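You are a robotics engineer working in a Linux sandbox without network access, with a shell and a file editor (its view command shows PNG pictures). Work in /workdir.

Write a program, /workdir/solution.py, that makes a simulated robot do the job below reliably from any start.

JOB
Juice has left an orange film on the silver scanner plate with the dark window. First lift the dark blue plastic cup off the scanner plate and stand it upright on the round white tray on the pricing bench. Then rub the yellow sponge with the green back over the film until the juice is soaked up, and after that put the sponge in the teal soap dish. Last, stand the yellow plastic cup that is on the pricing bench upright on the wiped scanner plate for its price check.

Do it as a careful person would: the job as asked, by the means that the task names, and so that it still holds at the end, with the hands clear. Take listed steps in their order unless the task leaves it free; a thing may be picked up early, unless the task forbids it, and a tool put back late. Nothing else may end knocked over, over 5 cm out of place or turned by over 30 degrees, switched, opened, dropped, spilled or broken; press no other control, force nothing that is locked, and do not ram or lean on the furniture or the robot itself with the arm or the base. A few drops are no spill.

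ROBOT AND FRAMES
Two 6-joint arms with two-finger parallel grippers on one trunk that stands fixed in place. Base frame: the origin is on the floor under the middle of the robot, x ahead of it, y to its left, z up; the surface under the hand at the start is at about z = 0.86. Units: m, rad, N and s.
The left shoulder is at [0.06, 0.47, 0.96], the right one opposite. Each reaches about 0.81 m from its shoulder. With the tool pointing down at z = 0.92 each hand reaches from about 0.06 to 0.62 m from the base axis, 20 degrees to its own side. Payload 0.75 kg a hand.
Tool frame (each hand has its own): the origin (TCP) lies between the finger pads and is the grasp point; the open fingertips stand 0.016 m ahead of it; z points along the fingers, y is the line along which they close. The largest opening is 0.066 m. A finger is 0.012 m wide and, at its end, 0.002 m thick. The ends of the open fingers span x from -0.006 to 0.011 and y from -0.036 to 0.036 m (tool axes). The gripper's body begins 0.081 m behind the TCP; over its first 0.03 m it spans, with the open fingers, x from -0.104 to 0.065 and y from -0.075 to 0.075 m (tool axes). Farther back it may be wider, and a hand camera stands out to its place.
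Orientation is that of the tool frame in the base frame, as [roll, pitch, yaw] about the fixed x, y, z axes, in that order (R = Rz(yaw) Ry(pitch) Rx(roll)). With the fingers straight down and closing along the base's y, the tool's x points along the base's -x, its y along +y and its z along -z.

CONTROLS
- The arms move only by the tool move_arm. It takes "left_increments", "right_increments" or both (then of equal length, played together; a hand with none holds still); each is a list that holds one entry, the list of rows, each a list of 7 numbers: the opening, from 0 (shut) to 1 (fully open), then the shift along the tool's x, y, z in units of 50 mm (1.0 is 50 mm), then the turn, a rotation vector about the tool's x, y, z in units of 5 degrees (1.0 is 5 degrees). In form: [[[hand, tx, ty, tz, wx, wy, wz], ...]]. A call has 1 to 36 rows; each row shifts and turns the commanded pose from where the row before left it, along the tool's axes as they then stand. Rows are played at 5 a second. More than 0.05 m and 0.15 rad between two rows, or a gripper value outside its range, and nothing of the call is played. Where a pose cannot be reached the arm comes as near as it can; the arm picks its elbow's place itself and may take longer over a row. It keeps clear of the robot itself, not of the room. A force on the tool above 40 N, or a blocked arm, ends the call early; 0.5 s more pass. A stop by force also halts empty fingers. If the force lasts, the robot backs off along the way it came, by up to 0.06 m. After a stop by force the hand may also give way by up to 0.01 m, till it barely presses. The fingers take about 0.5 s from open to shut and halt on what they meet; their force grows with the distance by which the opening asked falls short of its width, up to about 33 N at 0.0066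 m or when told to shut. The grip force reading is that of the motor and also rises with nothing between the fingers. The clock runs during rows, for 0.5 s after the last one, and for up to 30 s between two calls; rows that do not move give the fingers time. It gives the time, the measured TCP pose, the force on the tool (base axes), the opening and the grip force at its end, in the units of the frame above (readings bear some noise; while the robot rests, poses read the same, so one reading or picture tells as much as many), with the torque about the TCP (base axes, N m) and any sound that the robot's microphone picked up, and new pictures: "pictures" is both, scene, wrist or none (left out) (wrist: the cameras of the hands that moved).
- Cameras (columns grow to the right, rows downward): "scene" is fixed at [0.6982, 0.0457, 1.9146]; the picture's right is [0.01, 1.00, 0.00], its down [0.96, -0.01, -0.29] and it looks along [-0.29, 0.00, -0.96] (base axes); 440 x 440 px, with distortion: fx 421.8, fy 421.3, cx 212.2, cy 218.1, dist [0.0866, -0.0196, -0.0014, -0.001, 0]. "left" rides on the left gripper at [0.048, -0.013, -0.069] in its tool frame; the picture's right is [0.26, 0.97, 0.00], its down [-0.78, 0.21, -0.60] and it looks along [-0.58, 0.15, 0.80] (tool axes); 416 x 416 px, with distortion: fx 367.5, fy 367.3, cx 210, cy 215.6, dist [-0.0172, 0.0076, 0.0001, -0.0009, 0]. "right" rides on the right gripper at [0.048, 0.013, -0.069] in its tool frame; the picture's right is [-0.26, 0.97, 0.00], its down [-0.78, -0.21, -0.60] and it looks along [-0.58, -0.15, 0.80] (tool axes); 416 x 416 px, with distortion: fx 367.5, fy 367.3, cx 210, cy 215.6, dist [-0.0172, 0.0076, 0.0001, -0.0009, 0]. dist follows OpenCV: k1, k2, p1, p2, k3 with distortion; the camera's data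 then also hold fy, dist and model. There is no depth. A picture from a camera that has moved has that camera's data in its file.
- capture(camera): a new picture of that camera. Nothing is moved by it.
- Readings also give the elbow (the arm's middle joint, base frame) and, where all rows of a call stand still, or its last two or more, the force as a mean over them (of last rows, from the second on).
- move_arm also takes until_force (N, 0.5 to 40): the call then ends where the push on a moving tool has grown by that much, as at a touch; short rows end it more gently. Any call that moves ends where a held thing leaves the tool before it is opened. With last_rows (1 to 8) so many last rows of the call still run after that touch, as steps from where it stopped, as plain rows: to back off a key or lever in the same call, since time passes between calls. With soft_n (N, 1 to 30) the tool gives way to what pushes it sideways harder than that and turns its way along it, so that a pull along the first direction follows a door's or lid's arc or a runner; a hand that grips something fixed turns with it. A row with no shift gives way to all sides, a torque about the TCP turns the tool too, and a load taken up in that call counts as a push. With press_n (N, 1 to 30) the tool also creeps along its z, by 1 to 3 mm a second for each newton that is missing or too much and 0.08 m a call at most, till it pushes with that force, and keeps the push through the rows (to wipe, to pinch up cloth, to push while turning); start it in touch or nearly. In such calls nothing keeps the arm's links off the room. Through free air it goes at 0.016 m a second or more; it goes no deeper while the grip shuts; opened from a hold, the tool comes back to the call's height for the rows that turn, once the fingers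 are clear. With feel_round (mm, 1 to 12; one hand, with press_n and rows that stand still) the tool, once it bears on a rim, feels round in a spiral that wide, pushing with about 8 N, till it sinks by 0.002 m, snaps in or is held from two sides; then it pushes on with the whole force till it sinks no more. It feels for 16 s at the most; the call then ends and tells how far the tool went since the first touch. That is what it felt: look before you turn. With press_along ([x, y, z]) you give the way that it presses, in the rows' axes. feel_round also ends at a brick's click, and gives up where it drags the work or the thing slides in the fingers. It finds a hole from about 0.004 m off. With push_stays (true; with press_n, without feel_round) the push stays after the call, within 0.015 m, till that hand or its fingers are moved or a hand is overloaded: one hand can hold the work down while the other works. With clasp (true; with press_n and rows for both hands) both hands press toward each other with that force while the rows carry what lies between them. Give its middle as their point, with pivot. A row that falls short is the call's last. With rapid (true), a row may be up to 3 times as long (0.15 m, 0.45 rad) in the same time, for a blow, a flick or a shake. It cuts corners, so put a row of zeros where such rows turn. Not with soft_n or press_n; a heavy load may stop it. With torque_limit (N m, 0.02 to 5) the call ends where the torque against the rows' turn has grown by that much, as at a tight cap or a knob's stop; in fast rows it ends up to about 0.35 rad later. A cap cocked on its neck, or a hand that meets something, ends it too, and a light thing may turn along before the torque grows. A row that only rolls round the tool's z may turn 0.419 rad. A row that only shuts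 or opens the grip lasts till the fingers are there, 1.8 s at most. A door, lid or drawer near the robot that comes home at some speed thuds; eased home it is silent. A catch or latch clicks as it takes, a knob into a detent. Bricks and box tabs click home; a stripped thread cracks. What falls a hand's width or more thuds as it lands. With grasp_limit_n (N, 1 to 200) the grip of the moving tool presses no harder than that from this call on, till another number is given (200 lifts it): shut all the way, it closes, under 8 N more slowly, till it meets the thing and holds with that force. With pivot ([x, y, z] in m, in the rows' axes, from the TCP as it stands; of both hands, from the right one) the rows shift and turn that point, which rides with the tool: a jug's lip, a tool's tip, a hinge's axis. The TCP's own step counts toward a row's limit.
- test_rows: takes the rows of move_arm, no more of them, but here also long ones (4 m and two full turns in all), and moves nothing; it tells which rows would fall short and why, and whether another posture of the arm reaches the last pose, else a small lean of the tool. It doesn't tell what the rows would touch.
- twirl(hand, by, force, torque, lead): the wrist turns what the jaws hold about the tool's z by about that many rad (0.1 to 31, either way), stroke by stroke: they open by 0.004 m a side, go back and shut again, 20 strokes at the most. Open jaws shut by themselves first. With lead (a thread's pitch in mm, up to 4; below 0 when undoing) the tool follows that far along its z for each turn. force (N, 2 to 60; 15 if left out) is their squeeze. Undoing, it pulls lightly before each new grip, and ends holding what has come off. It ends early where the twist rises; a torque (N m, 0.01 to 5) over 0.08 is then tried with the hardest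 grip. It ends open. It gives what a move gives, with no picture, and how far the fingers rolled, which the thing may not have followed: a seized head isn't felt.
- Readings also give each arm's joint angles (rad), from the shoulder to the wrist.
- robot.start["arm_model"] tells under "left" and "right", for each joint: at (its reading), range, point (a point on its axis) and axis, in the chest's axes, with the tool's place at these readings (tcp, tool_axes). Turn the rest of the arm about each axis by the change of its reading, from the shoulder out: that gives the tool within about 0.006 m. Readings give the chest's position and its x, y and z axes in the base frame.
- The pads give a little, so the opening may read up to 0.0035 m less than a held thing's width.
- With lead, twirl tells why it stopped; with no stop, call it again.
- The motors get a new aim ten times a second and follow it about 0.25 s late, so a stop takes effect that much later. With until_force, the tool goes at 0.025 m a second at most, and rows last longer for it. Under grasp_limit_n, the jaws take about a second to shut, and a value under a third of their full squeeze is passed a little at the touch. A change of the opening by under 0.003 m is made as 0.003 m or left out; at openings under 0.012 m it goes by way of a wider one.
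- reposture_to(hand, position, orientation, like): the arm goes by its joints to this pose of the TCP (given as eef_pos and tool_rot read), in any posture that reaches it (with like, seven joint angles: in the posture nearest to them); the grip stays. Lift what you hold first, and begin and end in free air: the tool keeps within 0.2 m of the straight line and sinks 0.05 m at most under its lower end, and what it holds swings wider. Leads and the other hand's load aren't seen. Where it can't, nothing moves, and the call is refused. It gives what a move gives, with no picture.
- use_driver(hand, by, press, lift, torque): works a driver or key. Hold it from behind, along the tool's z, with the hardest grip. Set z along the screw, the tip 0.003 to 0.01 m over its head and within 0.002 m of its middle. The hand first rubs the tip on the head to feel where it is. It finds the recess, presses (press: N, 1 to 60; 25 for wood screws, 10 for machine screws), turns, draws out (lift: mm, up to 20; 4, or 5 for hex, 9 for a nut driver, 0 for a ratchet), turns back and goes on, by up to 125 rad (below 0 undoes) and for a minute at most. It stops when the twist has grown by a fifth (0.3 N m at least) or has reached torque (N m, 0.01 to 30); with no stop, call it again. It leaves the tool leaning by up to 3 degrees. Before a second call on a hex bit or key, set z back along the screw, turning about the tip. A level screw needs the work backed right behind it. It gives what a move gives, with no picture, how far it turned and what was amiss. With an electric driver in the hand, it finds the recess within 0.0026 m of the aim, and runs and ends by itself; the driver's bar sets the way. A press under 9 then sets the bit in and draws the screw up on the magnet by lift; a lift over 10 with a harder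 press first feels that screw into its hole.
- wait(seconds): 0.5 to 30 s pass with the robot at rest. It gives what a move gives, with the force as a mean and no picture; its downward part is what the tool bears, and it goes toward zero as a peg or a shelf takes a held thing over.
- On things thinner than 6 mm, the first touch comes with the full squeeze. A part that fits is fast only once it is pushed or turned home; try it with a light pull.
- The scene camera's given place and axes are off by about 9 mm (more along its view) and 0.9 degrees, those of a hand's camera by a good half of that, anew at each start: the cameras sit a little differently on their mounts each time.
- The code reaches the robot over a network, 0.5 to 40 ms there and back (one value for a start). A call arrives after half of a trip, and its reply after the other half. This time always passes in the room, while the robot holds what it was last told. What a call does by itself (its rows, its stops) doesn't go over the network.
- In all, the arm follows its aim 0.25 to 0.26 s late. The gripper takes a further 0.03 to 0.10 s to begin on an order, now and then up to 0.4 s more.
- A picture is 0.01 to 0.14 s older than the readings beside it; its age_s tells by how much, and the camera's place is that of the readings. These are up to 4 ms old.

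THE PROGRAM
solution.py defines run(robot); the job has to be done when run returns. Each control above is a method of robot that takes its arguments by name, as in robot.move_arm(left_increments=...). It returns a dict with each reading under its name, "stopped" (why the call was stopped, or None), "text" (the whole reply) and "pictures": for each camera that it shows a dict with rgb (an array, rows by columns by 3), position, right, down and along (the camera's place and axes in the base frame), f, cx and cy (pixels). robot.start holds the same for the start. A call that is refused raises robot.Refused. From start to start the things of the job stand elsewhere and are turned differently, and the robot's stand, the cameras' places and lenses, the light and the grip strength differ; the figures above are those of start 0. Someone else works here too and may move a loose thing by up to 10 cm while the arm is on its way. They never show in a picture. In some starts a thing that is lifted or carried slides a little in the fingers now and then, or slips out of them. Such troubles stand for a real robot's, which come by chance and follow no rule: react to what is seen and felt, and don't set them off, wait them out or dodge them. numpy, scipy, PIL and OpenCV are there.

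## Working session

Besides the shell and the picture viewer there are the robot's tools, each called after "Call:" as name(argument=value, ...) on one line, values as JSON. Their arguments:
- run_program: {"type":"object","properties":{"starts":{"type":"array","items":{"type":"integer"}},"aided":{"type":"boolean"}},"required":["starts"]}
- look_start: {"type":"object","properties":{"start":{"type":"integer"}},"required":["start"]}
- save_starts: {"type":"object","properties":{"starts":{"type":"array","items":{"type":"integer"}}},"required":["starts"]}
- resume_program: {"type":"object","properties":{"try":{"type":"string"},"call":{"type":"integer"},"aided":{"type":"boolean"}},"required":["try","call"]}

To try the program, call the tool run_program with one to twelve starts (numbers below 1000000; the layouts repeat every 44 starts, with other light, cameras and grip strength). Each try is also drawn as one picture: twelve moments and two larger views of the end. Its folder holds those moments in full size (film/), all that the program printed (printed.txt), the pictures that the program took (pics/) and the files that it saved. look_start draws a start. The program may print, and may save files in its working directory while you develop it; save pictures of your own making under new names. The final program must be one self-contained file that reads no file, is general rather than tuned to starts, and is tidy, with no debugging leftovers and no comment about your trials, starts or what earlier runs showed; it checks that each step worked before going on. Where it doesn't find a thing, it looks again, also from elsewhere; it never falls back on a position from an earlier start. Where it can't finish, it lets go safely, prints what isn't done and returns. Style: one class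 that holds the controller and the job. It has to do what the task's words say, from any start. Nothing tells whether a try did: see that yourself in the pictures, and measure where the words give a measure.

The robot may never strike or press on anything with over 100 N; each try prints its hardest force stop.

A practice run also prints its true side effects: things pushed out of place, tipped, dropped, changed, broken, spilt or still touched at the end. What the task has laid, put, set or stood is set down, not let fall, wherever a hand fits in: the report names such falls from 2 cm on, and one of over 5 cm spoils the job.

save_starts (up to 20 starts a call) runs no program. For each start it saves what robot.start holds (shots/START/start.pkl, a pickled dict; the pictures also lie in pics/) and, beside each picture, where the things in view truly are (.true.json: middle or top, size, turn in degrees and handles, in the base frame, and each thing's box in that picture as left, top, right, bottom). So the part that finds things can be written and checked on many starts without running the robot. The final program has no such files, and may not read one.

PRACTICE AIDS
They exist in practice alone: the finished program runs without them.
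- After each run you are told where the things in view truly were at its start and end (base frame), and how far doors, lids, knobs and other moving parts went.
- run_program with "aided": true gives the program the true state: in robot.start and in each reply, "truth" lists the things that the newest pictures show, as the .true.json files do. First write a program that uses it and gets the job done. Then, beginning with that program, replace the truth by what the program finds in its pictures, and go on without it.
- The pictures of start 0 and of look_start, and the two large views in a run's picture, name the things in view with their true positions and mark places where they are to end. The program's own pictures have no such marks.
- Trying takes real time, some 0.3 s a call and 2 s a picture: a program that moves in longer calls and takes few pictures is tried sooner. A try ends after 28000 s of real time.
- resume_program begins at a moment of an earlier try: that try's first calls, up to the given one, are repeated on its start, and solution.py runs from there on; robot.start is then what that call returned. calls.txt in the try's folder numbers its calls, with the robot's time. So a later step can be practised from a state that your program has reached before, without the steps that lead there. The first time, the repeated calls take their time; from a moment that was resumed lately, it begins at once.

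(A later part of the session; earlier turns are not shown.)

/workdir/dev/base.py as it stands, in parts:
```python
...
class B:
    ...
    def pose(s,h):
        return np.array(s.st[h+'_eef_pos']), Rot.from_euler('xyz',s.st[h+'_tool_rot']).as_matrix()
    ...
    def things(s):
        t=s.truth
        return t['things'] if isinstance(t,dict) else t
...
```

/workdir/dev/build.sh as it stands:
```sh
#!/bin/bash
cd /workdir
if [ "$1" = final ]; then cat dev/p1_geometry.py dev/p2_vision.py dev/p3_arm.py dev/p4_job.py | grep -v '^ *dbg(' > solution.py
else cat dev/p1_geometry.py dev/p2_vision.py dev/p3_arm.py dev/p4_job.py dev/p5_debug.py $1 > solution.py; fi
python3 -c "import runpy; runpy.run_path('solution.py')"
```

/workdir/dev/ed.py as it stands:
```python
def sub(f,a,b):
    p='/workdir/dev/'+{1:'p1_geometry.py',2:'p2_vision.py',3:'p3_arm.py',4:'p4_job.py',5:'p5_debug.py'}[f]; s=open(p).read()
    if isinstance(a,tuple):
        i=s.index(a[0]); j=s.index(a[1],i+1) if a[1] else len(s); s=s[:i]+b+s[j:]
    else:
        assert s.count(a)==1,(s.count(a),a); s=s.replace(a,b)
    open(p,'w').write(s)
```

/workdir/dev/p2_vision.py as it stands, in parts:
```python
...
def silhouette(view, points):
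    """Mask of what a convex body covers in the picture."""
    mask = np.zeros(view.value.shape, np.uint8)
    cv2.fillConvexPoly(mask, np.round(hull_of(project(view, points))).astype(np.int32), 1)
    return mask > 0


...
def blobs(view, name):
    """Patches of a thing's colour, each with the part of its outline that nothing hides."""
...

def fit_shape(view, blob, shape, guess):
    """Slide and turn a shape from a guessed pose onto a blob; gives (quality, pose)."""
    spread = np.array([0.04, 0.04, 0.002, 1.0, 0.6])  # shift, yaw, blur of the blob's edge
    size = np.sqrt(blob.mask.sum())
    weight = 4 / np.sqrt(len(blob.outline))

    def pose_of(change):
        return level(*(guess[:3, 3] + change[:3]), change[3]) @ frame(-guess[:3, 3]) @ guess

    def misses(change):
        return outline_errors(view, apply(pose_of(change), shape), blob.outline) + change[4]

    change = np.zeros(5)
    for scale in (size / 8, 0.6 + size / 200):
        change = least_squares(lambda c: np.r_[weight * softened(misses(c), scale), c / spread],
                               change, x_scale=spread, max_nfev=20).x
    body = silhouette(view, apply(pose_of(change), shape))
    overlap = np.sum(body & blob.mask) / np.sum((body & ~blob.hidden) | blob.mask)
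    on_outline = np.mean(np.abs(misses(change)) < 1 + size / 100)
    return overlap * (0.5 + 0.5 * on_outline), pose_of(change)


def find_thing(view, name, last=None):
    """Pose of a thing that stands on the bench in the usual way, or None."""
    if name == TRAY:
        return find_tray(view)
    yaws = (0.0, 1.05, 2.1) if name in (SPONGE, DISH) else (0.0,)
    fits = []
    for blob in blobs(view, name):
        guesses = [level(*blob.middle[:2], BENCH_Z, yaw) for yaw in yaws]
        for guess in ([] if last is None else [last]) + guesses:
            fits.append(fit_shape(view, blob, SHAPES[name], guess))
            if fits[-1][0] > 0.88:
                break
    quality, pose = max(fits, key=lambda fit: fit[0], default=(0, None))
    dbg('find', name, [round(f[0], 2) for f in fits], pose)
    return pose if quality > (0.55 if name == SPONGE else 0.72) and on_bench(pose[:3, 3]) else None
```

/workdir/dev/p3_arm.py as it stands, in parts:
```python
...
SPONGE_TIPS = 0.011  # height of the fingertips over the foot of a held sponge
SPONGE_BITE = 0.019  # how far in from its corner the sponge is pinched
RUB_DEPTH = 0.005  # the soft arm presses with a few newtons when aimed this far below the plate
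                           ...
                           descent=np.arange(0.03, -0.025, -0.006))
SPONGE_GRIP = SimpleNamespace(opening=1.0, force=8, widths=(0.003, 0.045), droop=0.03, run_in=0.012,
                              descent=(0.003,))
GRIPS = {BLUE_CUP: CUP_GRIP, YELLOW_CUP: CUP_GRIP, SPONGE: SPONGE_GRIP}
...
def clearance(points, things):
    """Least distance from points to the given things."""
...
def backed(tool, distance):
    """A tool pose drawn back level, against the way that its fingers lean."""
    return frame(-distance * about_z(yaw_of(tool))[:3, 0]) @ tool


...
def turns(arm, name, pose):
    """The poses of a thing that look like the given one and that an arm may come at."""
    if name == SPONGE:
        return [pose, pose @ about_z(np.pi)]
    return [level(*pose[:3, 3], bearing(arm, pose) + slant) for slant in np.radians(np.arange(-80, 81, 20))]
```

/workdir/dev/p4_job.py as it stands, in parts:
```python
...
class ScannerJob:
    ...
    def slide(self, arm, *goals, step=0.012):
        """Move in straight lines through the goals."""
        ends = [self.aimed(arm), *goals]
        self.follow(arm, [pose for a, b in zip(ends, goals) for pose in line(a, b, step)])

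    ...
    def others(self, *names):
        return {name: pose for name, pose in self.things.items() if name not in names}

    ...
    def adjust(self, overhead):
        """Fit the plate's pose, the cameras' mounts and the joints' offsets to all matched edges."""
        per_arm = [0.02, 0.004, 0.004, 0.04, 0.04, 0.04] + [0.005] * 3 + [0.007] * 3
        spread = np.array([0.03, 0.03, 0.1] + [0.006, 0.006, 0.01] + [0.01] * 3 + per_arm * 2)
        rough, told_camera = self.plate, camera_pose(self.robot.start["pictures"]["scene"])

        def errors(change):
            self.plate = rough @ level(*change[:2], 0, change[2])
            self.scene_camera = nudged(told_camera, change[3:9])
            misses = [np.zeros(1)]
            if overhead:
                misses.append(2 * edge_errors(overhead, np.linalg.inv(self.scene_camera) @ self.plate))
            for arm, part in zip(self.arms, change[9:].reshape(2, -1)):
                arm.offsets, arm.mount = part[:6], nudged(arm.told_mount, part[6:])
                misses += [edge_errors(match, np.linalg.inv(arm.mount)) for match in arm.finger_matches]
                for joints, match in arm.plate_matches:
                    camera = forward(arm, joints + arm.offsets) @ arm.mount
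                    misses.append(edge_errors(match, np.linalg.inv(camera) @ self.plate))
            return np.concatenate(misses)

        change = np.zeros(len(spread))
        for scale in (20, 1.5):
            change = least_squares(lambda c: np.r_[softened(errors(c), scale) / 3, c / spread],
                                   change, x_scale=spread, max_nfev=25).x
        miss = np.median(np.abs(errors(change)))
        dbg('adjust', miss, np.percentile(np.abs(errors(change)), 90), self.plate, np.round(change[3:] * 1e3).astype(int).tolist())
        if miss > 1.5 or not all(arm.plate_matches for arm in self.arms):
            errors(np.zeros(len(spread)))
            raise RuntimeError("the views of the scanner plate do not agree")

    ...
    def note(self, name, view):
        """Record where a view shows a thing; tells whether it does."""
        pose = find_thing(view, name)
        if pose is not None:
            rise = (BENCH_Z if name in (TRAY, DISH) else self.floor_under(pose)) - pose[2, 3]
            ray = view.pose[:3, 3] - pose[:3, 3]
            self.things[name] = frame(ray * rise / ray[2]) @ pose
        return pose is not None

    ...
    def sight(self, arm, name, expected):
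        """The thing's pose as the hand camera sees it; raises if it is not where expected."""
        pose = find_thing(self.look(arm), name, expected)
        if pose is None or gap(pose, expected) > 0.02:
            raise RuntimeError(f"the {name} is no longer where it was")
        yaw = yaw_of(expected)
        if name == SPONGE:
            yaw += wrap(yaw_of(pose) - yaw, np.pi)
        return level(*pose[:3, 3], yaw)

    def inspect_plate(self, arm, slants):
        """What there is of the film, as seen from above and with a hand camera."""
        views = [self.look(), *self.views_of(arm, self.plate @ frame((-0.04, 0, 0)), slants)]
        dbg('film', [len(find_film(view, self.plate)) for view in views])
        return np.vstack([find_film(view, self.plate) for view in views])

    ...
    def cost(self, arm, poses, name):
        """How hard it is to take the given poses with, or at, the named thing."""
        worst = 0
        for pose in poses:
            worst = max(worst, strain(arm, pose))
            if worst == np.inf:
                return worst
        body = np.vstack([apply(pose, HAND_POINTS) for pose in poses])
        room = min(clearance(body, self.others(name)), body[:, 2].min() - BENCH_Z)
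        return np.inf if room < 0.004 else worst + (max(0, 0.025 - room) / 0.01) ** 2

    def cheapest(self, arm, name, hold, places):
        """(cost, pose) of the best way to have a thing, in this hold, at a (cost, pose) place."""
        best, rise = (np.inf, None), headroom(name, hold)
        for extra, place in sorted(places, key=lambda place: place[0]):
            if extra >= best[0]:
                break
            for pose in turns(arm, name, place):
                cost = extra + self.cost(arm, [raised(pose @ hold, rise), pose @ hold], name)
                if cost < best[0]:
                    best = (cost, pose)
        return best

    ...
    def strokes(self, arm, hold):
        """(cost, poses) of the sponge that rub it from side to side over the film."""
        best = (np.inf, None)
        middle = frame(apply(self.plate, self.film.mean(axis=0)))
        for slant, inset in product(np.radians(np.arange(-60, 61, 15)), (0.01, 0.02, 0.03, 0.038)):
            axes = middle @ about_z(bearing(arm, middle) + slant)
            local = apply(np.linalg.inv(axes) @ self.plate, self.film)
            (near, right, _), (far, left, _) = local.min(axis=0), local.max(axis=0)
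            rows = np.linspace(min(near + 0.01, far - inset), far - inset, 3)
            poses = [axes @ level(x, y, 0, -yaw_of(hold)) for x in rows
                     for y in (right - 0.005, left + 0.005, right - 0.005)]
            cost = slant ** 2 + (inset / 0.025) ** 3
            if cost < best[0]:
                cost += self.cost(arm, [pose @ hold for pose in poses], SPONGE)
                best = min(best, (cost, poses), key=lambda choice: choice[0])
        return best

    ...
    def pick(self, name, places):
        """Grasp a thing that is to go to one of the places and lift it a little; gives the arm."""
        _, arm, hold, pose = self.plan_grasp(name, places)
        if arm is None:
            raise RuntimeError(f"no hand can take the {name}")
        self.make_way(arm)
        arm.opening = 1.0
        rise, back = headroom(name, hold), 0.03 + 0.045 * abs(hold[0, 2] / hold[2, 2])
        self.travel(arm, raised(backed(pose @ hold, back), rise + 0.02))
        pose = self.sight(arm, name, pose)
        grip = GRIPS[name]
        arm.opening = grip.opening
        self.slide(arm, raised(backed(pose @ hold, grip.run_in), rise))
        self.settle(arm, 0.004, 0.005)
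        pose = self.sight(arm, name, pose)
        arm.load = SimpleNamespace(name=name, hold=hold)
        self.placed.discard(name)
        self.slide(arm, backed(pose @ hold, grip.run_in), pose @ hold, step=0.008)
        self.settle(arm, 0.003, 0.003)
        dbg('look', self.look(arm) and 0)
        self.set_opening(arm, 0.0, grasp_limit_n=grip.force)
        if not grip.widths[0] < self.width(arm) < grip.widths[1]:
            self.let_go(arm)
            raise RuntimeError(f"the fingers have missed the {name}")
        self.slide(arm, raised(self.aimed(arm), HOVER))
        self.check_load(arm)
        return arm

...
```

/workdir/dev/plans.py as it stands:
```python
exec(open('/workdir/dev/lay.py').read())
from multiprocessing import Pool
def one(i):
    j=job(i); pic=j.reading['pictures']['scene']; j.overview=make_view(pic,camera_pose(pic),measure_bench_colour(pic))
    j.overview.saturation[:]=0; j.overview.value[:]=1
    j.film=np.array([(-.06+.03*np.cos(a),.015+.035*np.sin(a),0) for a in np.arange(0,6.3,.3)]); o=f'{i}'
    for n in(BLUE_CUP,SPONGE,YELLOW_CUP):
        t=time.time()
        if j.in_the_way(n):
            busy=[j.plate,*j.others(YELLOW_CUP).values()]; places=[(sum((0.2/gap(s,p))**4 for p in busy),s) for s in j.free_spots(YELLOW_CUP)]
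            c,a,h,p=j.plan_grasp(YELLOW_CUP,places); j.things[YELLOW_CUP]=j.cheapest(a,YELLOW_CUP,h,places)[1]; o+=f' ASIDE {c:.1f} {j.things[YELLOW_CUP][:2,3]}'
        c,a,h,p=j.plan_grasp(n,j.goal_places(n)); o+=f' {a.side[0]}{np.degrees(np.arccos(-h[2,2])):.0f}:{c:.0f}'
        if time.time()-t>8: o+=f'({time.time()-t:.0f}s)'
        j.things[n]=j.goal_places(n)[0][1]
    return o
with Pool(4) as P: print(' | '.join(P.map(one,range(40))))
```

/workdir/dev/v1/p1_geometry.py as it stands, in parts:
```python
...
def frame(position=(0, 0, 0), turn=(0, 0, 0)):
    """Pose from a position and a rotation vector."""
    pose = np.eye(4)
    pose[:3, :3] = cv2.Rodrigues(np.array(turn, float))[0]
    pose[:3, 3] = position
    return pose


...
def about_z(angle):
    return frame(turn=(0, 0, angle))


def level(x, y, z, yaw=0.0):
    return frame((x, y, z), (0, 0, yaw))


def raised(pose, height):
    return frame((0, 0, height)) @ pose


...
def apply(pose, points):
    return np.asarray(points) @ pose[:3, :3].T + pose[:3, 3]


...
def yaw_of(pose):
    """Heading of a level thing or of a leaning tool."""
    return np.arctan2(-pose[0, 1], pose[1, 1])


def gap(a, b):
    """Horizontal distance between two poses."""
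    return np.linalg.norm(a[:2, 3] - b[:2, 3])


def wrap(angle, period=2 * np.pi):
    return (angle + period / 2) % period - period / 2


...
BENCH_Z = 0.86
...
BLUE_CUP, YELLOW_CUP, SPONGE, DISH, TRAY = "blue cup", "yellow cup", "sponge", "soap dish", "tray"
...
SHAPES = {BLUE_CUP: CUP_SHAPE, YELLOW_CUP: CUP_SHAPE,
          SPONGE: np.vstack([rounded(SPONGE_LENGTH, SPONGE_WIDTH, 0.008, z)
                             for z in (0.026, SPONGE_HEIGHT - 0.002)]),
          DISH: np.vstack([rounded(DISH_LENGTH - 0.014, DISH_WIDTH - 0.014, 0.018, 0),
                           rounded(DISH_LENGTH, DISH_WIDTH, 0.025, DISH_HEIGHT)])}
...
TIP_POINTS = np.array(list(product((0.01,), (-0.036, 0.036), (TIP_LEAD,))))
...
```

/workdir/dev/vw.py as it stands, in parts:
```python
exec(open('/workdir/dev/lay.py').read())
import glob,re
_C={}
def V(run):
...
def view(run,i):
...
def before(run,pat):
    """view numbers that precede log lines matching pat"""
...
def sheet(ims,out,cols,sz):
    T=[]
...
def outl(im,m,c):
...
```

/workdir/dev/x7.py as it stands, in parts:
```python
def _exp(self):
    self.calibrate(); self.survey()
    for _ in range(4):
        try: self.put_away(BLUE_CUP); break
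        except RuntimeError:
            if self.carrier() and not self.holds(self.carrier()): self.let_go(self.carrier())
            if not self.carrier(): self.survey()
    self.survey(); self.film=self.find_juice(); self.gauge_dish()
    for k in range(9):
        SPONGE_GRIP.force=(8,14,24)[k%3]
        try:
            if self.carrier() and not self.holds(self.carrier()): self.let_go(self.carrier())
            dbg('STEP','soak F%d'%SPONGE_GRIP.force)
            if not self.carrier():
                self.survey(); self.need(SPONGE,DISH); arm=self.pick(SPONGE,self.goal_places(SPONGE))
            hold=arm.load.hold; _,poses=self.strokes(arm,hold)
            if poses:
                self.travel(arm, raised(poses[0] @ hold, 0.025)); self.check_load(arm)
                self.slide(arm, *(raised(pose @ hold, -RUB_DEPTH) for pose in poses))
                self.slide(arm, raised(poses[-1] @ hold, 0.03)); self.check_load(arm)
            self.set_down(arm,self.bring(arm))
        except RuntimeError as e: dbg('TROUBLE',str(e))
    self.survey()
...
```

Call:
run_program(starts=[6,1,12,20,2], aided=true)

```text
start 6: the program ran to its end; ended at 1010 s after 403 calls; force stops 0; side effects: none; picture: runs/020_start6/film.png
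truly, at the start (base frame, m): plastic cup middle [0.577, -0.113, 0.912], turned 67.0 degrees; round tray middle [0.393, -0.357, 0.876], turned 91.0 degrees; sponge middle [0.366, -0.021, 0.876]; soap dish middle [0.484, 0.028, 0.873], turned -89.0 degrees; plastic cup middle [0.532, 0.213, 0.91], turned 99.0 degrees; scanner plate top [0.66, -0.05, 0.862], turned -90.0 degrees; promotion sticker middle [0.538, -0.615, 0.861], turned -94.0 degrees; backing card middle [0.54, -0.58, 0.86], turned -94.0 degrees; promotion sticker middle [0.542, -0.545, 0.861], turned -94.0 degrees; tea towel middle [0.593, -0.9, 0.863], its own corners [[0.473, -1.063, 0.861], [0.478, -1.061, 0.863], [0.477, -1.054, 0.864], [0.478, -1.05, 0.866]], 27% lying open
truly, at the end (base frame, m): plastic cup middle [0.408, -0.354, 0.913], turned 64.0 degrees; round tray middle [0.393, -0.357, 0.876], turned 91.0 degrees; sponge middle [0.363, -0.024, 0.876]; soap dish middle [0.479, 0.034, 0.872], turned -89.0 degrees; plastic cup middle [0.532, 0.213, 0.91], turned 99.0 degrees; scanner plate top [0.66, -0.05, 0.862], turned -90.0 degrees
truly, parts that move: print key slides from 0 (shut) to 3 (open) mm: -0 at the start, -0 to -0 on the way, -0 at the end; printer lid turns from 0 (shut) to 95 (open) degrees: -0 at the start, -0 to -0 on the way, -0 at the end; clear key slides from 0 (shut) to 3 (open) mm: -0 at the start, -0 to -0 on the way, -0 at the end; price checker switch turns from -12 (shut) to 12 (open) degrees: 12 at the start, 12 to 12 on the way, 12 at the end; barcode scanner trigger turns from 0 (shut) to 12 (open) degrees: -0 at the start, -0 to -0 on the way, -0 at the end

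start 1: the program ran to its end; ended at 1232 s after 451 calls; force stops 0; side effects: none; picture: runs/020_start1/film.png
truly, at the start (base frame, m): plastic cup middle [0.555, -0.016, 0.912], turned -91.0 degrees; round tray middle [0.325, -0.292, 0.876], turned 17.0 degrees; sponge middle [0.321, 0.027, 0.876]; soap dish middle [0.41, 0.239, 0.872], turned -98.0 degrees; plastic cup middle [0.547, 0.273, 0.91], turned 56.0 degrees; scanner plate top [0.66, 0.05, 0.862], turned -90.0 degrees
truly, at the end (base frame, m): plastic cup middle [0.337, -0.291, 0.913], turned -117.0 degrees; round tray middle [0.325, -0.292, 0.876], turned 17.0 degrees; sponge middle [0.319, 0.028, 0.876]; soap dish middle [0.41, 0.239, 0.872], turned -98.0 degrees; plastic cup middle [0.547, 0.273, 0.91], turned 56.0 degrees; scanner plate top [0.66, 0.05, 0.862], turned -90.0 degrees; promotion sticker middle [0.537, -0.515, 0.861], turned -94.0 degrees; backing card middle [0.54, -0.48, 0.86], turned -94.0 degrees; tea towel middle [0.593, -0.8, 0.863], its own corners [[0.473, -0.963, 0.861], [0.478, -0.961, 0.863], [0.477, -0.955, 0.864], [0.477, -0.95, 0.866]], 27% lying open; promotion sticker middle [0.542, -0.445, 0.861], turned -94.0 degrees
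truly, parts that move: print key slides from 0 (shut) to 3 (open) mm: -0 at the start, -0 to -0 on the way, -0 at the end; printer lid turns from 0 (shut) to 95 (open) degrees: -0 at the start, -0 to -0 on the way, -0 at the end; clear key slides from 0 (shut) to 3 (open) mm: -0 at the start, -0 to -0 on the way, -0 at the end; price checker switch turns from -12 (shut) to 12 (open) degrees: 12 at the start, 12 to 12 on the way, 12 at the end; barcode scanner trigger turns from 0 (shut) to 12 (open) degrees: -0 at the start, -0 to -0 on the way, -0 at the end

start 12: the program ran to its end; ended at 1173 s after 434 calls; force stops 0; side effects: none; picture: runs/020_start12/film.png
truly, at the start (base frame, m): plastic cup middle [0.56, 0.09, 0.912], turned -90.0 degrees; round tray middle [0.348, -0.155, 0.876], turned 167.0 degrees; sponge middle [0.262, 0.165, 0.876]; soap dish middle [0.381, 0.425, 0.872], turned 31.0 degrees; plastic cup middle [0.645, 0.353, 0.91], turned 134.0 degrees; scanner plate top [0.66, 0.15, 0.862], turned -90.0 degrees
truly, at the end (base frame, m): plastic cup middle [0.346, -0.15, 0.913], turned -88.0 degrees; round tray middle [0.348, -0.155, 0.876], turned 167.0 degrees; sponge middle [0.256, 0.164, 0.876]; soap dish middle [0.381, 0.425, 0.872], turned 31.0 degrees; plastic cup middle [0.645, 0.353, 0.91], turned 134.0 degrees; scanner plate top [0.66, 0.15, 0.862], turned -90.0 degrees; tea towel middle [0.593, -0.7, 0.863], its own corners [[0.473, -0.863, 0.861], [0.478, -0.861, 0.863], [0.477, -0.855, 0.864], [0.477, -0.85, 0.866]], 27% lying open
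truly, parts that move: barcode scanner trigger turns from 0 (shut) to 12 (open) degrees: -0 at the start, -0 to -0 on the way, -0 at the end; price checker switch turns from -12 (shut) to 12 (open) degrees: 12 at the start, 12 to 12 on the way, 12 at the end; clear key slides from 0 (shut) to 3 (open) mm: -0 at the start, -0 to -0 on the way, -0 at the end; print key slides from 0 (shut) to 3 (open) mm: -0 at the start, -0 to -0 on the way, -0 at the end; printer lid turns from 0 (shut) to 95 (open) degrees: -0 at the start, -0 to -0 on the way, -0 at the end; left stock cupboard door turns from 0 (shut) to 108 (open) degrees: 0 at the start, 0 to 0 on the way, 0 at the end

start 20: the program ran to its end; ended at 1239 s after 461 calls; force stops 0; side effects: none; picture: runs/020_start20/film.png
truly, at the start (base frame, m): plastic cup middle [0.573, 0.051, 0.912], turned 172.0 degrees; round tray middle [0.322, -0.151, 0.876], turned -67.0 degrees; sponge middle [0.365, 0.1, 0.876]; soap dish middle [0.374, 0.35, 0.872], turned 112.0 degrees; plastic cup middle [0.643, 0.244, 0.91], turned -170.0 degrees; scanner plate top [0.66, 0.1, 0.862], turned -90.0 degrees; tea towel middle [0.593, -0.75, 0.863], its own corners [[0.473, -0.913, 0.861], [0.478, -0.911, 0.863], [0.477, -0.905, 0.864], [0.477, -0.9, 0.866]], 27% lying open; backing card middle [0.54, -0.43, 0.86], turned -94.0 degrees; promotion sticker middle [0.542, -0.395, 0.861], turned -94.0 degrees; delivery docket middle [0.7, -0.43, 0.86], turned -86.0 degrees
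truly, at the end (base frame, m): plastic cup middle [0.324, -0.175, 0.913], turned 145.0 degrees; round tray middle [0.322, -0.151, 0.876], turned -67.0 degrees; sponge middle [0.372, 0.079, 0.876]; soap dish middle [0.374, 0.35, 0.872], turned 112.0 degrees; plastic cup middle [0.643, 0.244, 0.91], turned -170.0 degrees; scanner plate top [0.66, 0.1, 0.862], turned -90.0 degrees; tea towel middle [0.593, -0.75, 0.863], its own corners [[0.473, -0.913, 0.861], [0.478, -0.911, 0.863], [0.477, -0.905, 0.864], [0.477, -0.9, 0.866]], 27% lying open
truly, parts that move: barcode scanner trigger turns from 0 (shut) to 12 (open) degrees: -0 at the start, -0 to -0 on the way, -0 at the end; price checker switch turns from -12 (shut) to 12 (open) degrees: 12 at the start, 12 to 12 on the way, 12 at the end; print key slides from 0 (shut) to 3 (open) mm: -0 at the start, -0 to -0 on the way, -0 at the end; printer lid turns from 0 (shut) to 95 (open) degrees: -0 at the start, -0 to -0 on the way, -0 at the end; clear key slides from 0 (shut) to 3 (open) mm: -0 at the start, -0 to -0 on the way, -0 at the end

start 2: the program ran to its end; ended at 946 s after 390 calls; force stops 0; side effects: none; picture: runs/020_start2/film.png
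truly, at the start (base frame, m): plastic cup middle [0.569, 0.136, 0.912], turned 99.0 degrees; round tray middle [0.339, -0.166, 0.876], turned 80.0 degrees; sponge middle [0.325, 0.123, 0.876]; soap dish middle [0.401, 0.455, 0.872], turned 159.0 degrees; plastic cup middle [0.62, 0.485, 0.91], turned 164.0 degrees; scanner plate top [0.66, 0.2, 0.862], turned -90.0 degrees; promotion sticker middle [0.538, -0.365, 0.861], turned -94.0 degrees; backing card middle [0.54, -0.33, 0.86], turned -94.0 degrees; promotion sticker middle [0.542, -0.295, 0.861], turned -94.0 degrees; tea towel middle [0.593, -0.65, 0.863], its own corners [[0.473, -0.813, 0.861], [0.478, -0.811, 0.863], [0.477, -0.804, 0.864], [0.478, -0.8, 0.866]], 27% lying open; delivery docket middle [0.7, -0.33, 0.86], turned -86.0 degrees
truly, at the end (base frame, m): plastic cup middle [0.342, -0.164, 0.913], turned 99.0 degrees; round tray middle [0.339, -0.166, 0.876], turned 80.0 degrees; sponge middle [0.323, 0.107, 0.876]; soap dish middle [0.401, 0.455, 0.872], turned 159.0 degrees; plastic cup middle [0.62, 0.485, 0.91], turned 164.0 degrees; scanner plate top [0.66, 0.2, 0.862], turned -90.0 degrees; tea towel middle [0.593, -0.65, 0.863], its own corners [[0.473, -0.813, 0.861], [0.478, -0.811, 0.863], [0.477, -0.804, 0.864], [0.478, -0.8, 0.866]], 27% lying open
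truly, parts that move: barcode scanner trigger turns from 0 (shut) to 12 (open) degrees: -0 at the start, -0 to -0 on the way, -0 at the end; price checker switch turns from -12 (shut) to 12 (open) degrees: 12 at the start, 12 to 12 on the way, 12 at the end; clear key slides from 0 (shut) to 3 (open) mm: -0 at the start, -0 to -0 on the way, -0 at the end; print key slides from 0 (shut) to 3 (open) mm: -0 at the start, -0 to -0 on the way, -0 at the end; printer lid turns from 0 (shut) to 95 (open) degrees: -0 at the start, -0 to -0 on the way, -0 at the end
```

```bash
cd /workdir && python3 dev/spw.py 020 | grep ' F' | sort -s -k1,1
```

```text
  F5B19 l30 G34 w32(-3,-1,-13 y5) w32(-1,0,-7 y0) w32(-3,0,-13 y5)  
  F5B19 l30 G26 w26(3,0,-3 y5) w26(3,-2,-5 y5) w19(7,1,1 y1)  
  F5B19 l30 G33 w33(-2,0,-14 y1) w31(-1,1,-13 y0) w31(-2,-1,-14 y0)  
  F5B19 l10 G36 w35(4,0,-4 y1) w31(1,-1,-4 y3) w31(5,-1,-4 y1)  
  F5B19 l10 G25 w19(5,-5,-16 y2) w19(7,-7,-12 y-2) w2(2,-16,-16 y-4)  
  F5B19 l10 G31 w23(4,-6,-11 y-1) w23(6,-4,-9 y-1) w22(4,-9,-6 y-1)  
  F5B19 r35 G26 w27(-2,-1,-16 y-6) w15(-1,-1,-13 y-5) w15(-2,0,-15 y0)  dish(-1,0) 
  F5B19 r35 G18 w21(-3,-2,-17 y-5) w21(0,-1,-12 y-4) w21(1,2,-11 y0)  
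  F5B19 r35 G23 w23(-2,-2,-13 y-2) w23(-2,-3,-13 y-1) w23(-2,-2,-14 y-1)  
  F5B19 l20 G25 w20(2,2,-5 y0) w20(2,-1,-5 y1) w20(2,2,-3 y0)  
  F5B19 l20 G24 w20(4,2,-3 y0) w20(3,-2,-2 y0) w20(3,2,-2 y0)  
  F5B19 l20 G20 w20(3,2,-4 y-1) w20(3,-1,-5 y0) w20(4,2,-4 y1)  
  F5B19 l30 G32 w32(-2,-6,-13 y1) w32(-1,-3,-11 y0) w32(-2,-6,-12 y3)  
  F5B19 l30 G26 w24(-2,-5,-19 y3) w24(3,-4,-11 y1) w22(3,-1,-16 y5)  
  F5B19 l30 G28 w26(3,-2,-16 y-4) w26(0,-4,-12 y-4) w20(5,-1,-3 y3)  
  F5B26 l35 G36 w35(4,2,-10 y5) w35(4,-1,-9 y6) w33(6,2,-9 y3)  
  F5B26 l35 G39 w39(3,0,-9 y1) w39(1,0,-11 y2) w39(4,1,-8 y2)  
  F5B26 l35 G34 w34(7,2,-8 y0) w34(6,-1,-9 y1) w34(7,1,-7 y0) 
  F5B26 l10 G37 w34(4,-5,-16 y0) w27(10,-8,-11 y-9) w21(2,-16,-7 y-5)  
  F5B26 l10 G46  !the fingers have missed the sponge 
  F5B26 l10 G45  !the fingers have missed the sponge
  F5B26 r35 G34 w34(-1,0,-6 y-1) w34(-1,-1,-5 y-2) w31(0,0,-6 y-1)  dish(-3,5) 
  F5B26 r35 G35 w35(-1,-1,-8 y-1) w35(-1,-1,-8 y-2) w30(-2,0,-8 y-2)  dish(-1,1) 
  F5B26 r35 G33 w31(-2,-2,-14 y-3) w31(-1,-1,-12 y-3) w31(0,1,-8 y-2) 
  F5B26 l20 G36 w36(2,2,-1 y1) w36(1,-1,-3 y0) w36(2,2,-2 y1)  
  F5B26 l20 G36 w36(1,3,-2 y1) w36(2,-1,-1 y1) w36(1,2,-2 y1)  
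  F5B26 l20 G36 w36(2,3,-4 y1) w36(1,-1,-4 y0) w36(1,3,-4 y1) 
  F5B26 l30 G34 w34(3,-3,-2 y2) w34(5,-5,-2 y1) w28(3,-3,-8 y4)  
  F5B26 l30 G35 w32(0,-7,-9 y4) w32(4,-3,-9 y6) w32(3,-2,-13 y9)  
  F5B26 l30 G36 w35(1,-4,-12 y0) w32(2,-4,-11 y2) w32(2,-3,-13 y3) 
  F8B19 l30 G14 w13(7,2,2 y0) w13(5,-2,1 y0) w13(6,1,1 y0)  
  F8B19 l30 G25 w21(-1,0,-9 y0) w19(-1,0,-10 y0) w19(-1,0,-7 y0)  
  F8B19 l30 G22 w20(-1,-1,-13 y0) w19(-2,0,-13 y0) w18(-1,0,-12 y0)  
  F8B19 l10 G26 w25(5,-2,-2 y1) w25(2,-3,-2 y1) w25(4,-2,-3 y0)  
  F8B19 l10 G17 w15(5,-6,-8 y1) w15(7,-4,-8 y1) w15(5,-6,-8 y0)  
  F8B19 l10 G16 w16(5,-7,-8 y0) w16(6,-4,-8 y-1) w16(5,-6,-9 y-2)  
  F8B19 r35 G23 w19(-3,-4,-12 y2) w19(-5,-3,-12 y2) w19(-4,-3,-11 y1)  
  F8B19 r35 G19 w17(-4,-4,-15 y-1) w17(-5,-3,-15 y-2) w17(-3,-2,-13 y-2)  
  F8B19 r35 G17 w16(-2,-1,-12 y0) w16(-2,-1,-12 y-1) w16(-1,0,-11 y0)  
  F8B19 l20 G16 w16(3,2,-1 y0) w16(2,0,-2 y0) w16(3,2,-2 y1)  
  F8B19 l20 G16 w16(2,2,-3 y-1) w16(2,-1,-3 y0) w16(3,3,-4 y0)  
  F8B19 l20 G15 w15(2,2,-3 y0) w15(3,-1,-4 y0) w15(3,2,-3 y0)  
  F8B19 l30 G24 w23(0,-6,-5 y0) w23(0,-3,-4 y-1) w15(4,-2,3 y2)  
  F8B19 l30 G16 w14(3,-3,-2 y1) w14(4,-5,-3 y1) w14(4,-3,-2 y1)  
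  F8B19 l30 G24 w22(4,-1,-15 y-2) w22(-3,-4,-15 y-1) w14(4,-2,-4 y1)  
  F8B26 l35 G26 w22(5,1,-3 y0) w21(5,-1,-5 y1) w21(6,1,-4 y1)  
  F8B26 l35 G25 w21(5,1,-6 y2) w21(4,-2,-6 y1) w21(5,1,-5 y1)  
  F8B26 l35 G30 w24(0,0,-18 y0) w19(2,-1,-15 y-1) w18(1,0,-16 y0)  
  F8B26 l10 G28 w29(5,-4,-5 y1) w27(5,-4,-5 y1) w27(5,-5,-5 y1)  
  F8B26 l10 G29 w28(5,-4,-5 y2) w28(4,-4,-5 y2) w28(5,-4,-5 y1)  
  F8B26 l10 G27 w27(6,-4,-5 y3) w27(5,-4,-4 y4) w26(5,-6,-4 y2)  
  F8B26 r35 G29 w25(-4,-4,-15 y-1) w25(-4,-2,-13 y-1) w23(-2,-2,-13 y-1)  
  F8B26 r35 G28 w26(-2,-1,-6 y-2) w25(-2,-1,-8 y-2) w25(-2,-1,-9 y-1)  
  F8B26 r35 G25 w24(-2,-1,-11 y-1) w24(-3,-2,-12 y-2) w24(-1,-2,-9 y-2)  
  F8B26 l20 G28 w28(1,3,-2 y1) w28(1,1,-2 y1) w28(1,2,-1 y2)  
  F8B26 l20 G26 w26(0,3,-4 y1) w26(0,-1,-5 y1) w26(1,2,-3 y1)  
  F8B26 l20 G27 w27(0,3,-3 y0) w27(0,-1,-4 y1) w27(1,3,-3 y1)  
  F8B26 l30 G26 w26(3,-3,-3 y2) w26(4,-5,-3 y1) w26(3,-3,-3 y2)  
  F8B26 l30 G27 w27(3,-4,-1 y2) w27(3,-6,-2 y1) w27(3,-4,-1 y1)  
  F8B26 l30 G28 w28(2,-3,-5 y1) w25(3,-5,-8 y1) w23(3,-4,-12 y1)  
```

```bash
cd /workdir && python3 - <<'E'
exec(open('dev/ed.py').read())
sub(3,"SPONGE_BITE = 0.019","SPONGE_BITE = 0.026")
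sub(3,"widths=(0.003, 0.045)","widths=(0.01, 0.05)")
E
dev/build.sh; cat dev/lay.py | head -20; python3 - <<'E'
exec(open('dev/vw.py').read())
ims=[]
for r,i in (('019_start1',37),('019_start6',37),('019_start20',38),('019_start20',39)):
    v=view(r,i); t=[t for t in v.d['truth'] if t['name']=='sponge'][0]; print(t['centre'],t['corners'],t['top_z'])
    im=v.d['pic']['rgb'].copy()
    for b in blobs(v,SPONGE):
        q,p=fit_shape(v,b,SHAPES[SPONGE],v.d['things'][SPONGE]); print(q,p[:3,3])
        im=outl(im,b.mask,(255,0,0)); im=outl(im,silhouette(v,apply(p,SHAPES[SPONGE])),(255,255,255))
        for x,y in b.outline: im[y-1:y+1,x-1:x+1]=(0,0,255)
    ims.append((i,im))
sheet(ims,'/tmp/a18.png',4,330)
E
```

```text
import pickle,json,time,sys
exec(''.join(open('/workdir/dev/'+f).read() for f in ('p1_geometry.py','p2_vision.py','p3_arm.py','p4_job.py')))
CAND=[]
def dbg(*a):
    if a[0]=='cand': CAND.append(a[1:])
np.set_printoptions(precision=2,suppress=True,linewidth=200)
def truths(T):
    c=[t for t in T if t['name']=='plastic cup']; g=lambda n:[t for t in T if t['name']==n][0]
    k=np.array(g('sponge')['corners'])[:,:2]; d=max([k[0]-k[1],k[0]-k[3]],key=np.linalg.norm)
    L=lambda p,y=0:level(*p[:2],BENCH_Z,y)
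    return {BLUE_CUP:L(c[0]['centre']),YELLOW_CUP:L(c[1]['centre']),SPONGE:L(g('sponge')['centre'],np.arctan2(d[1],d[0])),DISH:L(g('soap dish')['centre'],np.radians(g('soap dish')['yaw'])),TRAY:L(g('round tray')['centre'])},level(*g('scanner plate')['top'])
def job(i):
    st=pickle.load(open(f'/workdir/shots/{i}/start.pkl','rb'))
    j=ScannerJob(SimpleNamespace(start=st,Refused=KeyError)); j.things,j.plate=truths(json.load(open(f'/workdir/shots/{i}/pics/000_scene.true.json'))['things']); return j
[0.409, 0.238, 0.89] [[0.444, 0.28, 0.896], [0.384, 0.285, 0.891], [0.373, 0.196, 0.884], [0.435, 0.191, 0.903]] 0.912
0.6013236645339672 [0.41 0.24 0.87]
[0.482, 0.027, 0.891] [[0.516, -0.015, 0.902], [0.509, 0.074, 0.898], [0.448, 0.069, 0.894], [0.454, -0.02, 0.884]] 0.912
0.5277614174918672 [0.49 0.03 0.87]
[0.377, 0.349, 0.891] [[0.423, 0.318, 0.885], [0.39, 0.401, 0.88], [0.331, 0.379, 0.896], [0.364, 0.296, 0.902]] 0.913
0.7821670617915469 [0.36 0.36 0.88]
[0.377, 0.349, 0.891] [[0.423, 0.318, 0.885], [0.39, 0.401, 0.88], [0.331, 0.379, 0.896], [0.364, 0.296, 0.902]] 0.913
0.8133640252187795 [0.37 0.35 0.88]
```

View /tmp/a18.png

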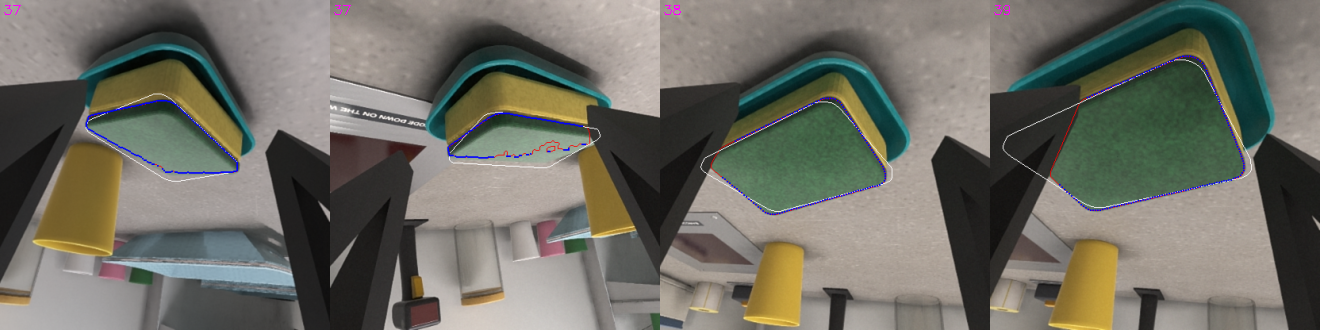

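```bash
cd /workdir && grep -n "SPONGE_BITE =\|widths=" dev/p3_arm.py && python3 - <<'E'
exec(open('dev/ed.py').read())
sub(2,('def fit_shape(','    def misses('),'''def fit_shape(view, blob, shape, guess, lean):
    """Move a shape from a guessed pose onto a blob, tipping it by about `lean` at most.

    Gives (quality, pose).
    """
    spread = np.array([0.04, 0.04, 0.002, lean, lean, 1.0, 0.6])  # shift, turn, blur of the edge
    middle = apply(guess, shape.mean(axis=0))
    size = np.sqrt(blob.mask.sum())
    weight = 4 / np.sqrt(len(blob.outline))

    def pose_of(change):
        tipped = frame(middle + change[:3], (*change[3:5], 0))
        return tipped @ about_z(change[5]) @ frame(-middle) @ guess

''')
sub(2,"blob.outline) + change[4]","blob.outline) + change[6]")
sub(2,"    change = np.zeros(5)\n","    change = np.zeros(len(spread))\n")
sub(2,"fit_shape(view, blob, SHAPES[name], guess))","fit_shape(view, blob, SHAPES[name], guess, 0.08 if name == SPONGE else 0.001))")
E
cat > /tmp/t1.py <<'E'
exec(open('/workdir/dev/vw.py').read())
from multiprocessing import Pool
def one(a):
    r,i=a; v=view(r,i)
    if v.d['cam']=='scene' or SPONGE not in v.d['things']: return None
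    t=[t for t in v.d['truth'] if t['name']=='sponge']
    if not t: return None
    o=[]
    for lean in (0.001,0.04,0.1):
        f=[fit_shape(v,b,SHAPES[SPONGE],v.d['things'][SPONGE],lean) for b in blobs(v,SPONGE)]
        if not f: return None
        q,p=max(f,key=lambda x:x[0]); d=apply(about_z(-yaw_of(v.d['tools'][v.d['cam']])),apply(p,(0,0,0.016))-t[0]['centre'])*1e3
        o.append([q,*d,np.degrees(np.arccos(min(1,p[2,2])))])
    return r,t[0]['centre'][2]>0.88,np.array(o)
J=[(r,i) for r in [os.path.basename(d) for d in glob.glob('/workdir/runs/020_*')+glob.glob('/workdir/runs/019_*')] for i in before(r,'find sponge')[:18]] if (os:=__import__('os')) else 0
_C.clear()
with Pool(4) as P: R=[x for x in P.map(one,J) if x]
for r in sorted({x[0] for x in R}):
  for dish in (False,True):
    A=np.array([x[2] for x in R if x[0]==r and x[1]==dish])
    if len(A)>2 or dish and len(A):
        print(r,dish,len(A),' | '.join('q%.2f (%.1f %.1f %.1f) sd(%.1f %.1f %.1f) t%.1f'%(*A[:,k,:4].mean(0),*A[:,k,1:4].std(0),A[:,k,4].mean()) for k in range(3)))
E
python3 /tmp/t1.py
```

```text
26:SPONGE_BITE = 0.026  # how far in from its corner the sponge is pinched
33:CUP_GRIP = SimpleNamespace(opening=0.5, force=18, widths=(EMPTY_WIDTH, 0.02), droop=0.012, run_in=0.0,
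35:SPONGE_GRIP = SimpleNamespace(opening=1.0, force=8, widths=(0.01, 0.05), droop=0.03, run_in=0.012,
019_start1 True 6 q0.60 (5.4 2.3 -2.7) sd(1.0 0.4 0.5) t0.0 | q0.94 (-2.2 1.9 -0.2) sd(0.6 0.2 0.3) t6.6 | q0.95 (-3.3 1.8 0.3) sd(0.6 0.3 0.3) t7.1
019_start12 False 4 q0.99 (1.3 -0.5 0.9) sd(0.6 1.6 0.9) t0.0 | q0.99 (1.8 -0.3 0.6) sd(0.8 1.7 0.7) t0.5 | q0.99 (1.8 -0.3 0.5) sd(0.8 1.7 0.7) t0.5
019_start12 True 6 q0.73 (-2.5 -3.7 0.0) sd(2.9 1.7 1.8) t0.0 | q0.99 (-1.1 -1.0 1.1) sd(0.7 0.4 0.6) t6.9 | q0.99 (-0.8 -1.0 0.9) sd(0.7 0.4 0.6) t7.3
019_start20 True 2 q0.80 (-14.2 0.5 5.8) sd(1.3 0.2 0.2) t0.0 | q0.99 (-6.1 1.8 -0.1) sd(0.2 0.0 0.4) t7.3 | q0.99 (-5.0 2.2 -0.9) sd(0.2 0.2 0.2) t8.6
019_start6 True 6 q0.53 (13.7 -4.6 -2.5) sd(0.9 0.2 0.3) t0.0 | q0.82 (6.9 -2.1 -1.8) sd(0.4 0.2 0.2) t6.3 | q0.83 (5.5 -1.7 -1.3) sd(0.5 0.2 0.2) t6.9
020_start1 False 10 q0.99 (-3.7 -0.7 0.2) sd(0.7 0.4 0.4) t0.0 | q0.99 (-2.9 -0.6 -0.2) sd(0.6 0.4 0.3) t0.5 | q0.99 (-2.8 -0.6 -0.2) sd(0.6 0.4 0.3) t0.6
020_start12 False 10 q0.99 (1.2 -2.4 0.8) sd(0.6 0.5 0.6) t0.0 | q0.99 (1.6 -2.2 0.5) sd(0.5 0.5 0.5) t0.4 | q0.99 (1.7 -2.2 0.4) sd(0.5 0.5 0.5) t0.4
020_start2 False 10 q0.99 (-4.2 -5.0 1.0) sd(0.3 0.3 0.7) t0.0 | q0.99 (-3.8 -4.9 0.7) sd(0.4 0.3 0.6) t0.5 | q0.99 (-3.8 -4.9 0.7) sd(0.4 0.3 0.6) t0.5
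020_start20 False 10 q0.98 (1.5 4.1 0.5) sd(0.8 0.2 0.7) t0.0 | q0.98 (1.7 4.2 0.4) sd(0.8 0.3 0.7) t0.2 | q0.98 (1.7 4.2 0.4) sd(0.8 0.3 0.7) t0.2
020_start6 False 10 q0.96 (2.4 -0.8 1.0) sd(0.6 0.6 0.5) t0.0 | q0.98 (4.6 -1.4 0.2) sd(0.6 0.6 0.4) t1.1 | q0.98 (4.7 -1.4 0.1) sd(0.7 0.6 0.4) t1.2
```

```bash
cd /workdir && python3 - <<'E'
exec(open('dev/ed.py').read())
sub(2,'''    fits = []
    for blob in blobs(view, name):
        guesses = [level(*blob.middle[:2], BENCH_Z, yaw) for yaw in yaws]
''','''    fits, z = [], BENCH_Z if last is None else last[2, 3]
    for blob in blobs(view, name):
        guesses = [level(*blob.middle[:2], z, yaw) for yaw in yaws]
''')
sub(4,"            self.things[name] = frame(ray * rise / ray[2]) @ pose\n","            self.things[name] = level(*(pose[:3, 3] + ray * rise / ray[2]), yaw_of(pose))\n")
sub(4,('        if pose is None or gap(pose, expected) > 0.02:','    def inspect_plate'),'''        if pose is not None and gap(pose, expected) < 0.02:
            if name != SPONGE:
                return level(*pose[:3, 3], yaw_of(expected))
            for turned in turns(arm, name, pose):
                if abs(wrap(yaw_of(turned) - yaw_of(expected))) < 0.4:
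                    return turned
        raise RuntimeError(f"the {name} is no longer where it was")

''')
sub(1,'''def wrap(angle, period=2 * np.pi):
    return (angle + period / 2) % period - period / 2''','''def wrap(angle):
    return (angle + np.pi) % (2 * np.pi) - np.pi''')
# fingertips and the rubbed sponge keep off rims
sub(4,'''        return np.inf if room < 0.004 else worst + (max(0, 0.025 - room) / 0.01) ** 2
''','''        if room < 0.004:
            return np.inf
        tips = np.vstack([apply(pose, TIP_POINTS) for pose in poses])
        on_rim = clearance(tips, self.others(name)) < 0.001
        return worst + (max(0, 0.025 - room) / 0.01) ** 2 + 5 * on_rim
''')
sub(4,'''                cost = extra + self.cost(arm, [raised(pose @ hold, rise), pose @ hold], name)
''','''                tool = pose @ hold
                way = [raised(tool, rise), tool, backed(tool, GRIPS[name].run_in + 0.005)]
                cost = extra + self.cost(arm, way, name)
''')
sub(4,"rows = np.linspace(min(near + 0.01, far - inset), far - inset, 3)","rows = np.linspace(min(near + inset, far - inset), far - inset, 3)")
sub(4,'''                cost += self.cost(arm, [pose @ hold for pose in poses], SPONGE)
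''','''                swept = np.vstack([apply(pose, SHAPES[SPONGE] * (1, 1, 0)) for pose in poses])
                cost += 200 * max(0, 0.01 - clearance(swept, self.others(SPONGE)))
                cost += self.cost(arm, [pose @ hold for pose in poses], SPONGE)
''')
sub(4,'''        arm.load = SimpleNamespace(name=name, hold=hold)
        self.placed.discard(name)
        self.slide(arm, backed(pose @ hold, grip.run_in), pose @ hold, step=0.008)
''','''        over_rim = clearance(apply(pose @ hold, TIP_POINTS), self.others(name))
        tool = raised(pose @ hold, np.clip(0.004 - over_rim, 0, 0.008))
        arm.load = SimpleNamespace(name=name, hold=hold)
        self.placed.discard(name)
        self.slide(arm, backed(tool, grip.run_in), tool, step=0.008)
''')
E
sed -i 's/SPONGE_GRIP.force=(8,14,24)\[k%3\]/pass/; s/range(9)/range(6)/' dev/x7.py; dev/build.sh dev/x7.py; time python3 dev/plans.py
```

```text
0 l45:3 l20:1 l40:2 | 1 r40:2 l25:2 l50:5 | 2 l45:2 l10:0 l35:1 | 3 l40:2 l10:0 l35:1 | 4 l50:4 l25:1 l45:3 | 5 l50:5 l15:0 l40:2 | 6 r30:1 r30:3 l60:10 | 7 r45:3 l30:1 l50:5 | 8 l55:8 l25:2 l40:2 | 9 l45:4 l20:1 l40:2 | 10 l50:4 l30:1 l50:4 | 11 l40:3 l30:3 l40:2 | 12 l40:2 l15:0 l40:2 | 13 l40:2 l20:1 l40:2 | 14 r45:3 l30:2 l50:5 | 15 l40:3 l15:0 l40:2 | 16 l40:2 l15:0 l40:2 | 17 l40:2 l15:0 l40:2 | 18 l35:2 l15:0 l40:2 | 19 r55:5 l25:1 l45:3 | 20 l40:2 l25:2 l45:3 | 21 l35:2 l15:0 l40:2 | 22 l40:2 l25:1 l45:3 | 23 r25:0 r35:2 l60:10 | 24 l50:6 l15:0 l40:2 | 25 l35:2 l15:0 l40:2 | 26 r60:6 l25:1 l45:3 | 27 r40:2 l30:2 l50:5 | 28 l60:8 l15:0 l40:2 | 29 l55:7 l15:1 l40:2 | 30 l50:5 l15:0 l40:2 | 31 r45:3 ASIDE 0.6 [0.3  0.52] l30:1 l50:4 | 32 r45:3 l30:2 l50:5 | 33 l35:2 l10:0 l35:1 | 34 l40:2 l15:0 l40:2 | 35 r45:3 l30:1 l50:5 | 36 l45:2 l10:0 l35:1 | 37 r45:3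 l35:2 l50:4 | 38 l45:3 l20:1 l40:2 | 39 l55:6 l20:1 l40:2
real	0m38.812s
user	1m13.359s
sys	0m0.302s
```

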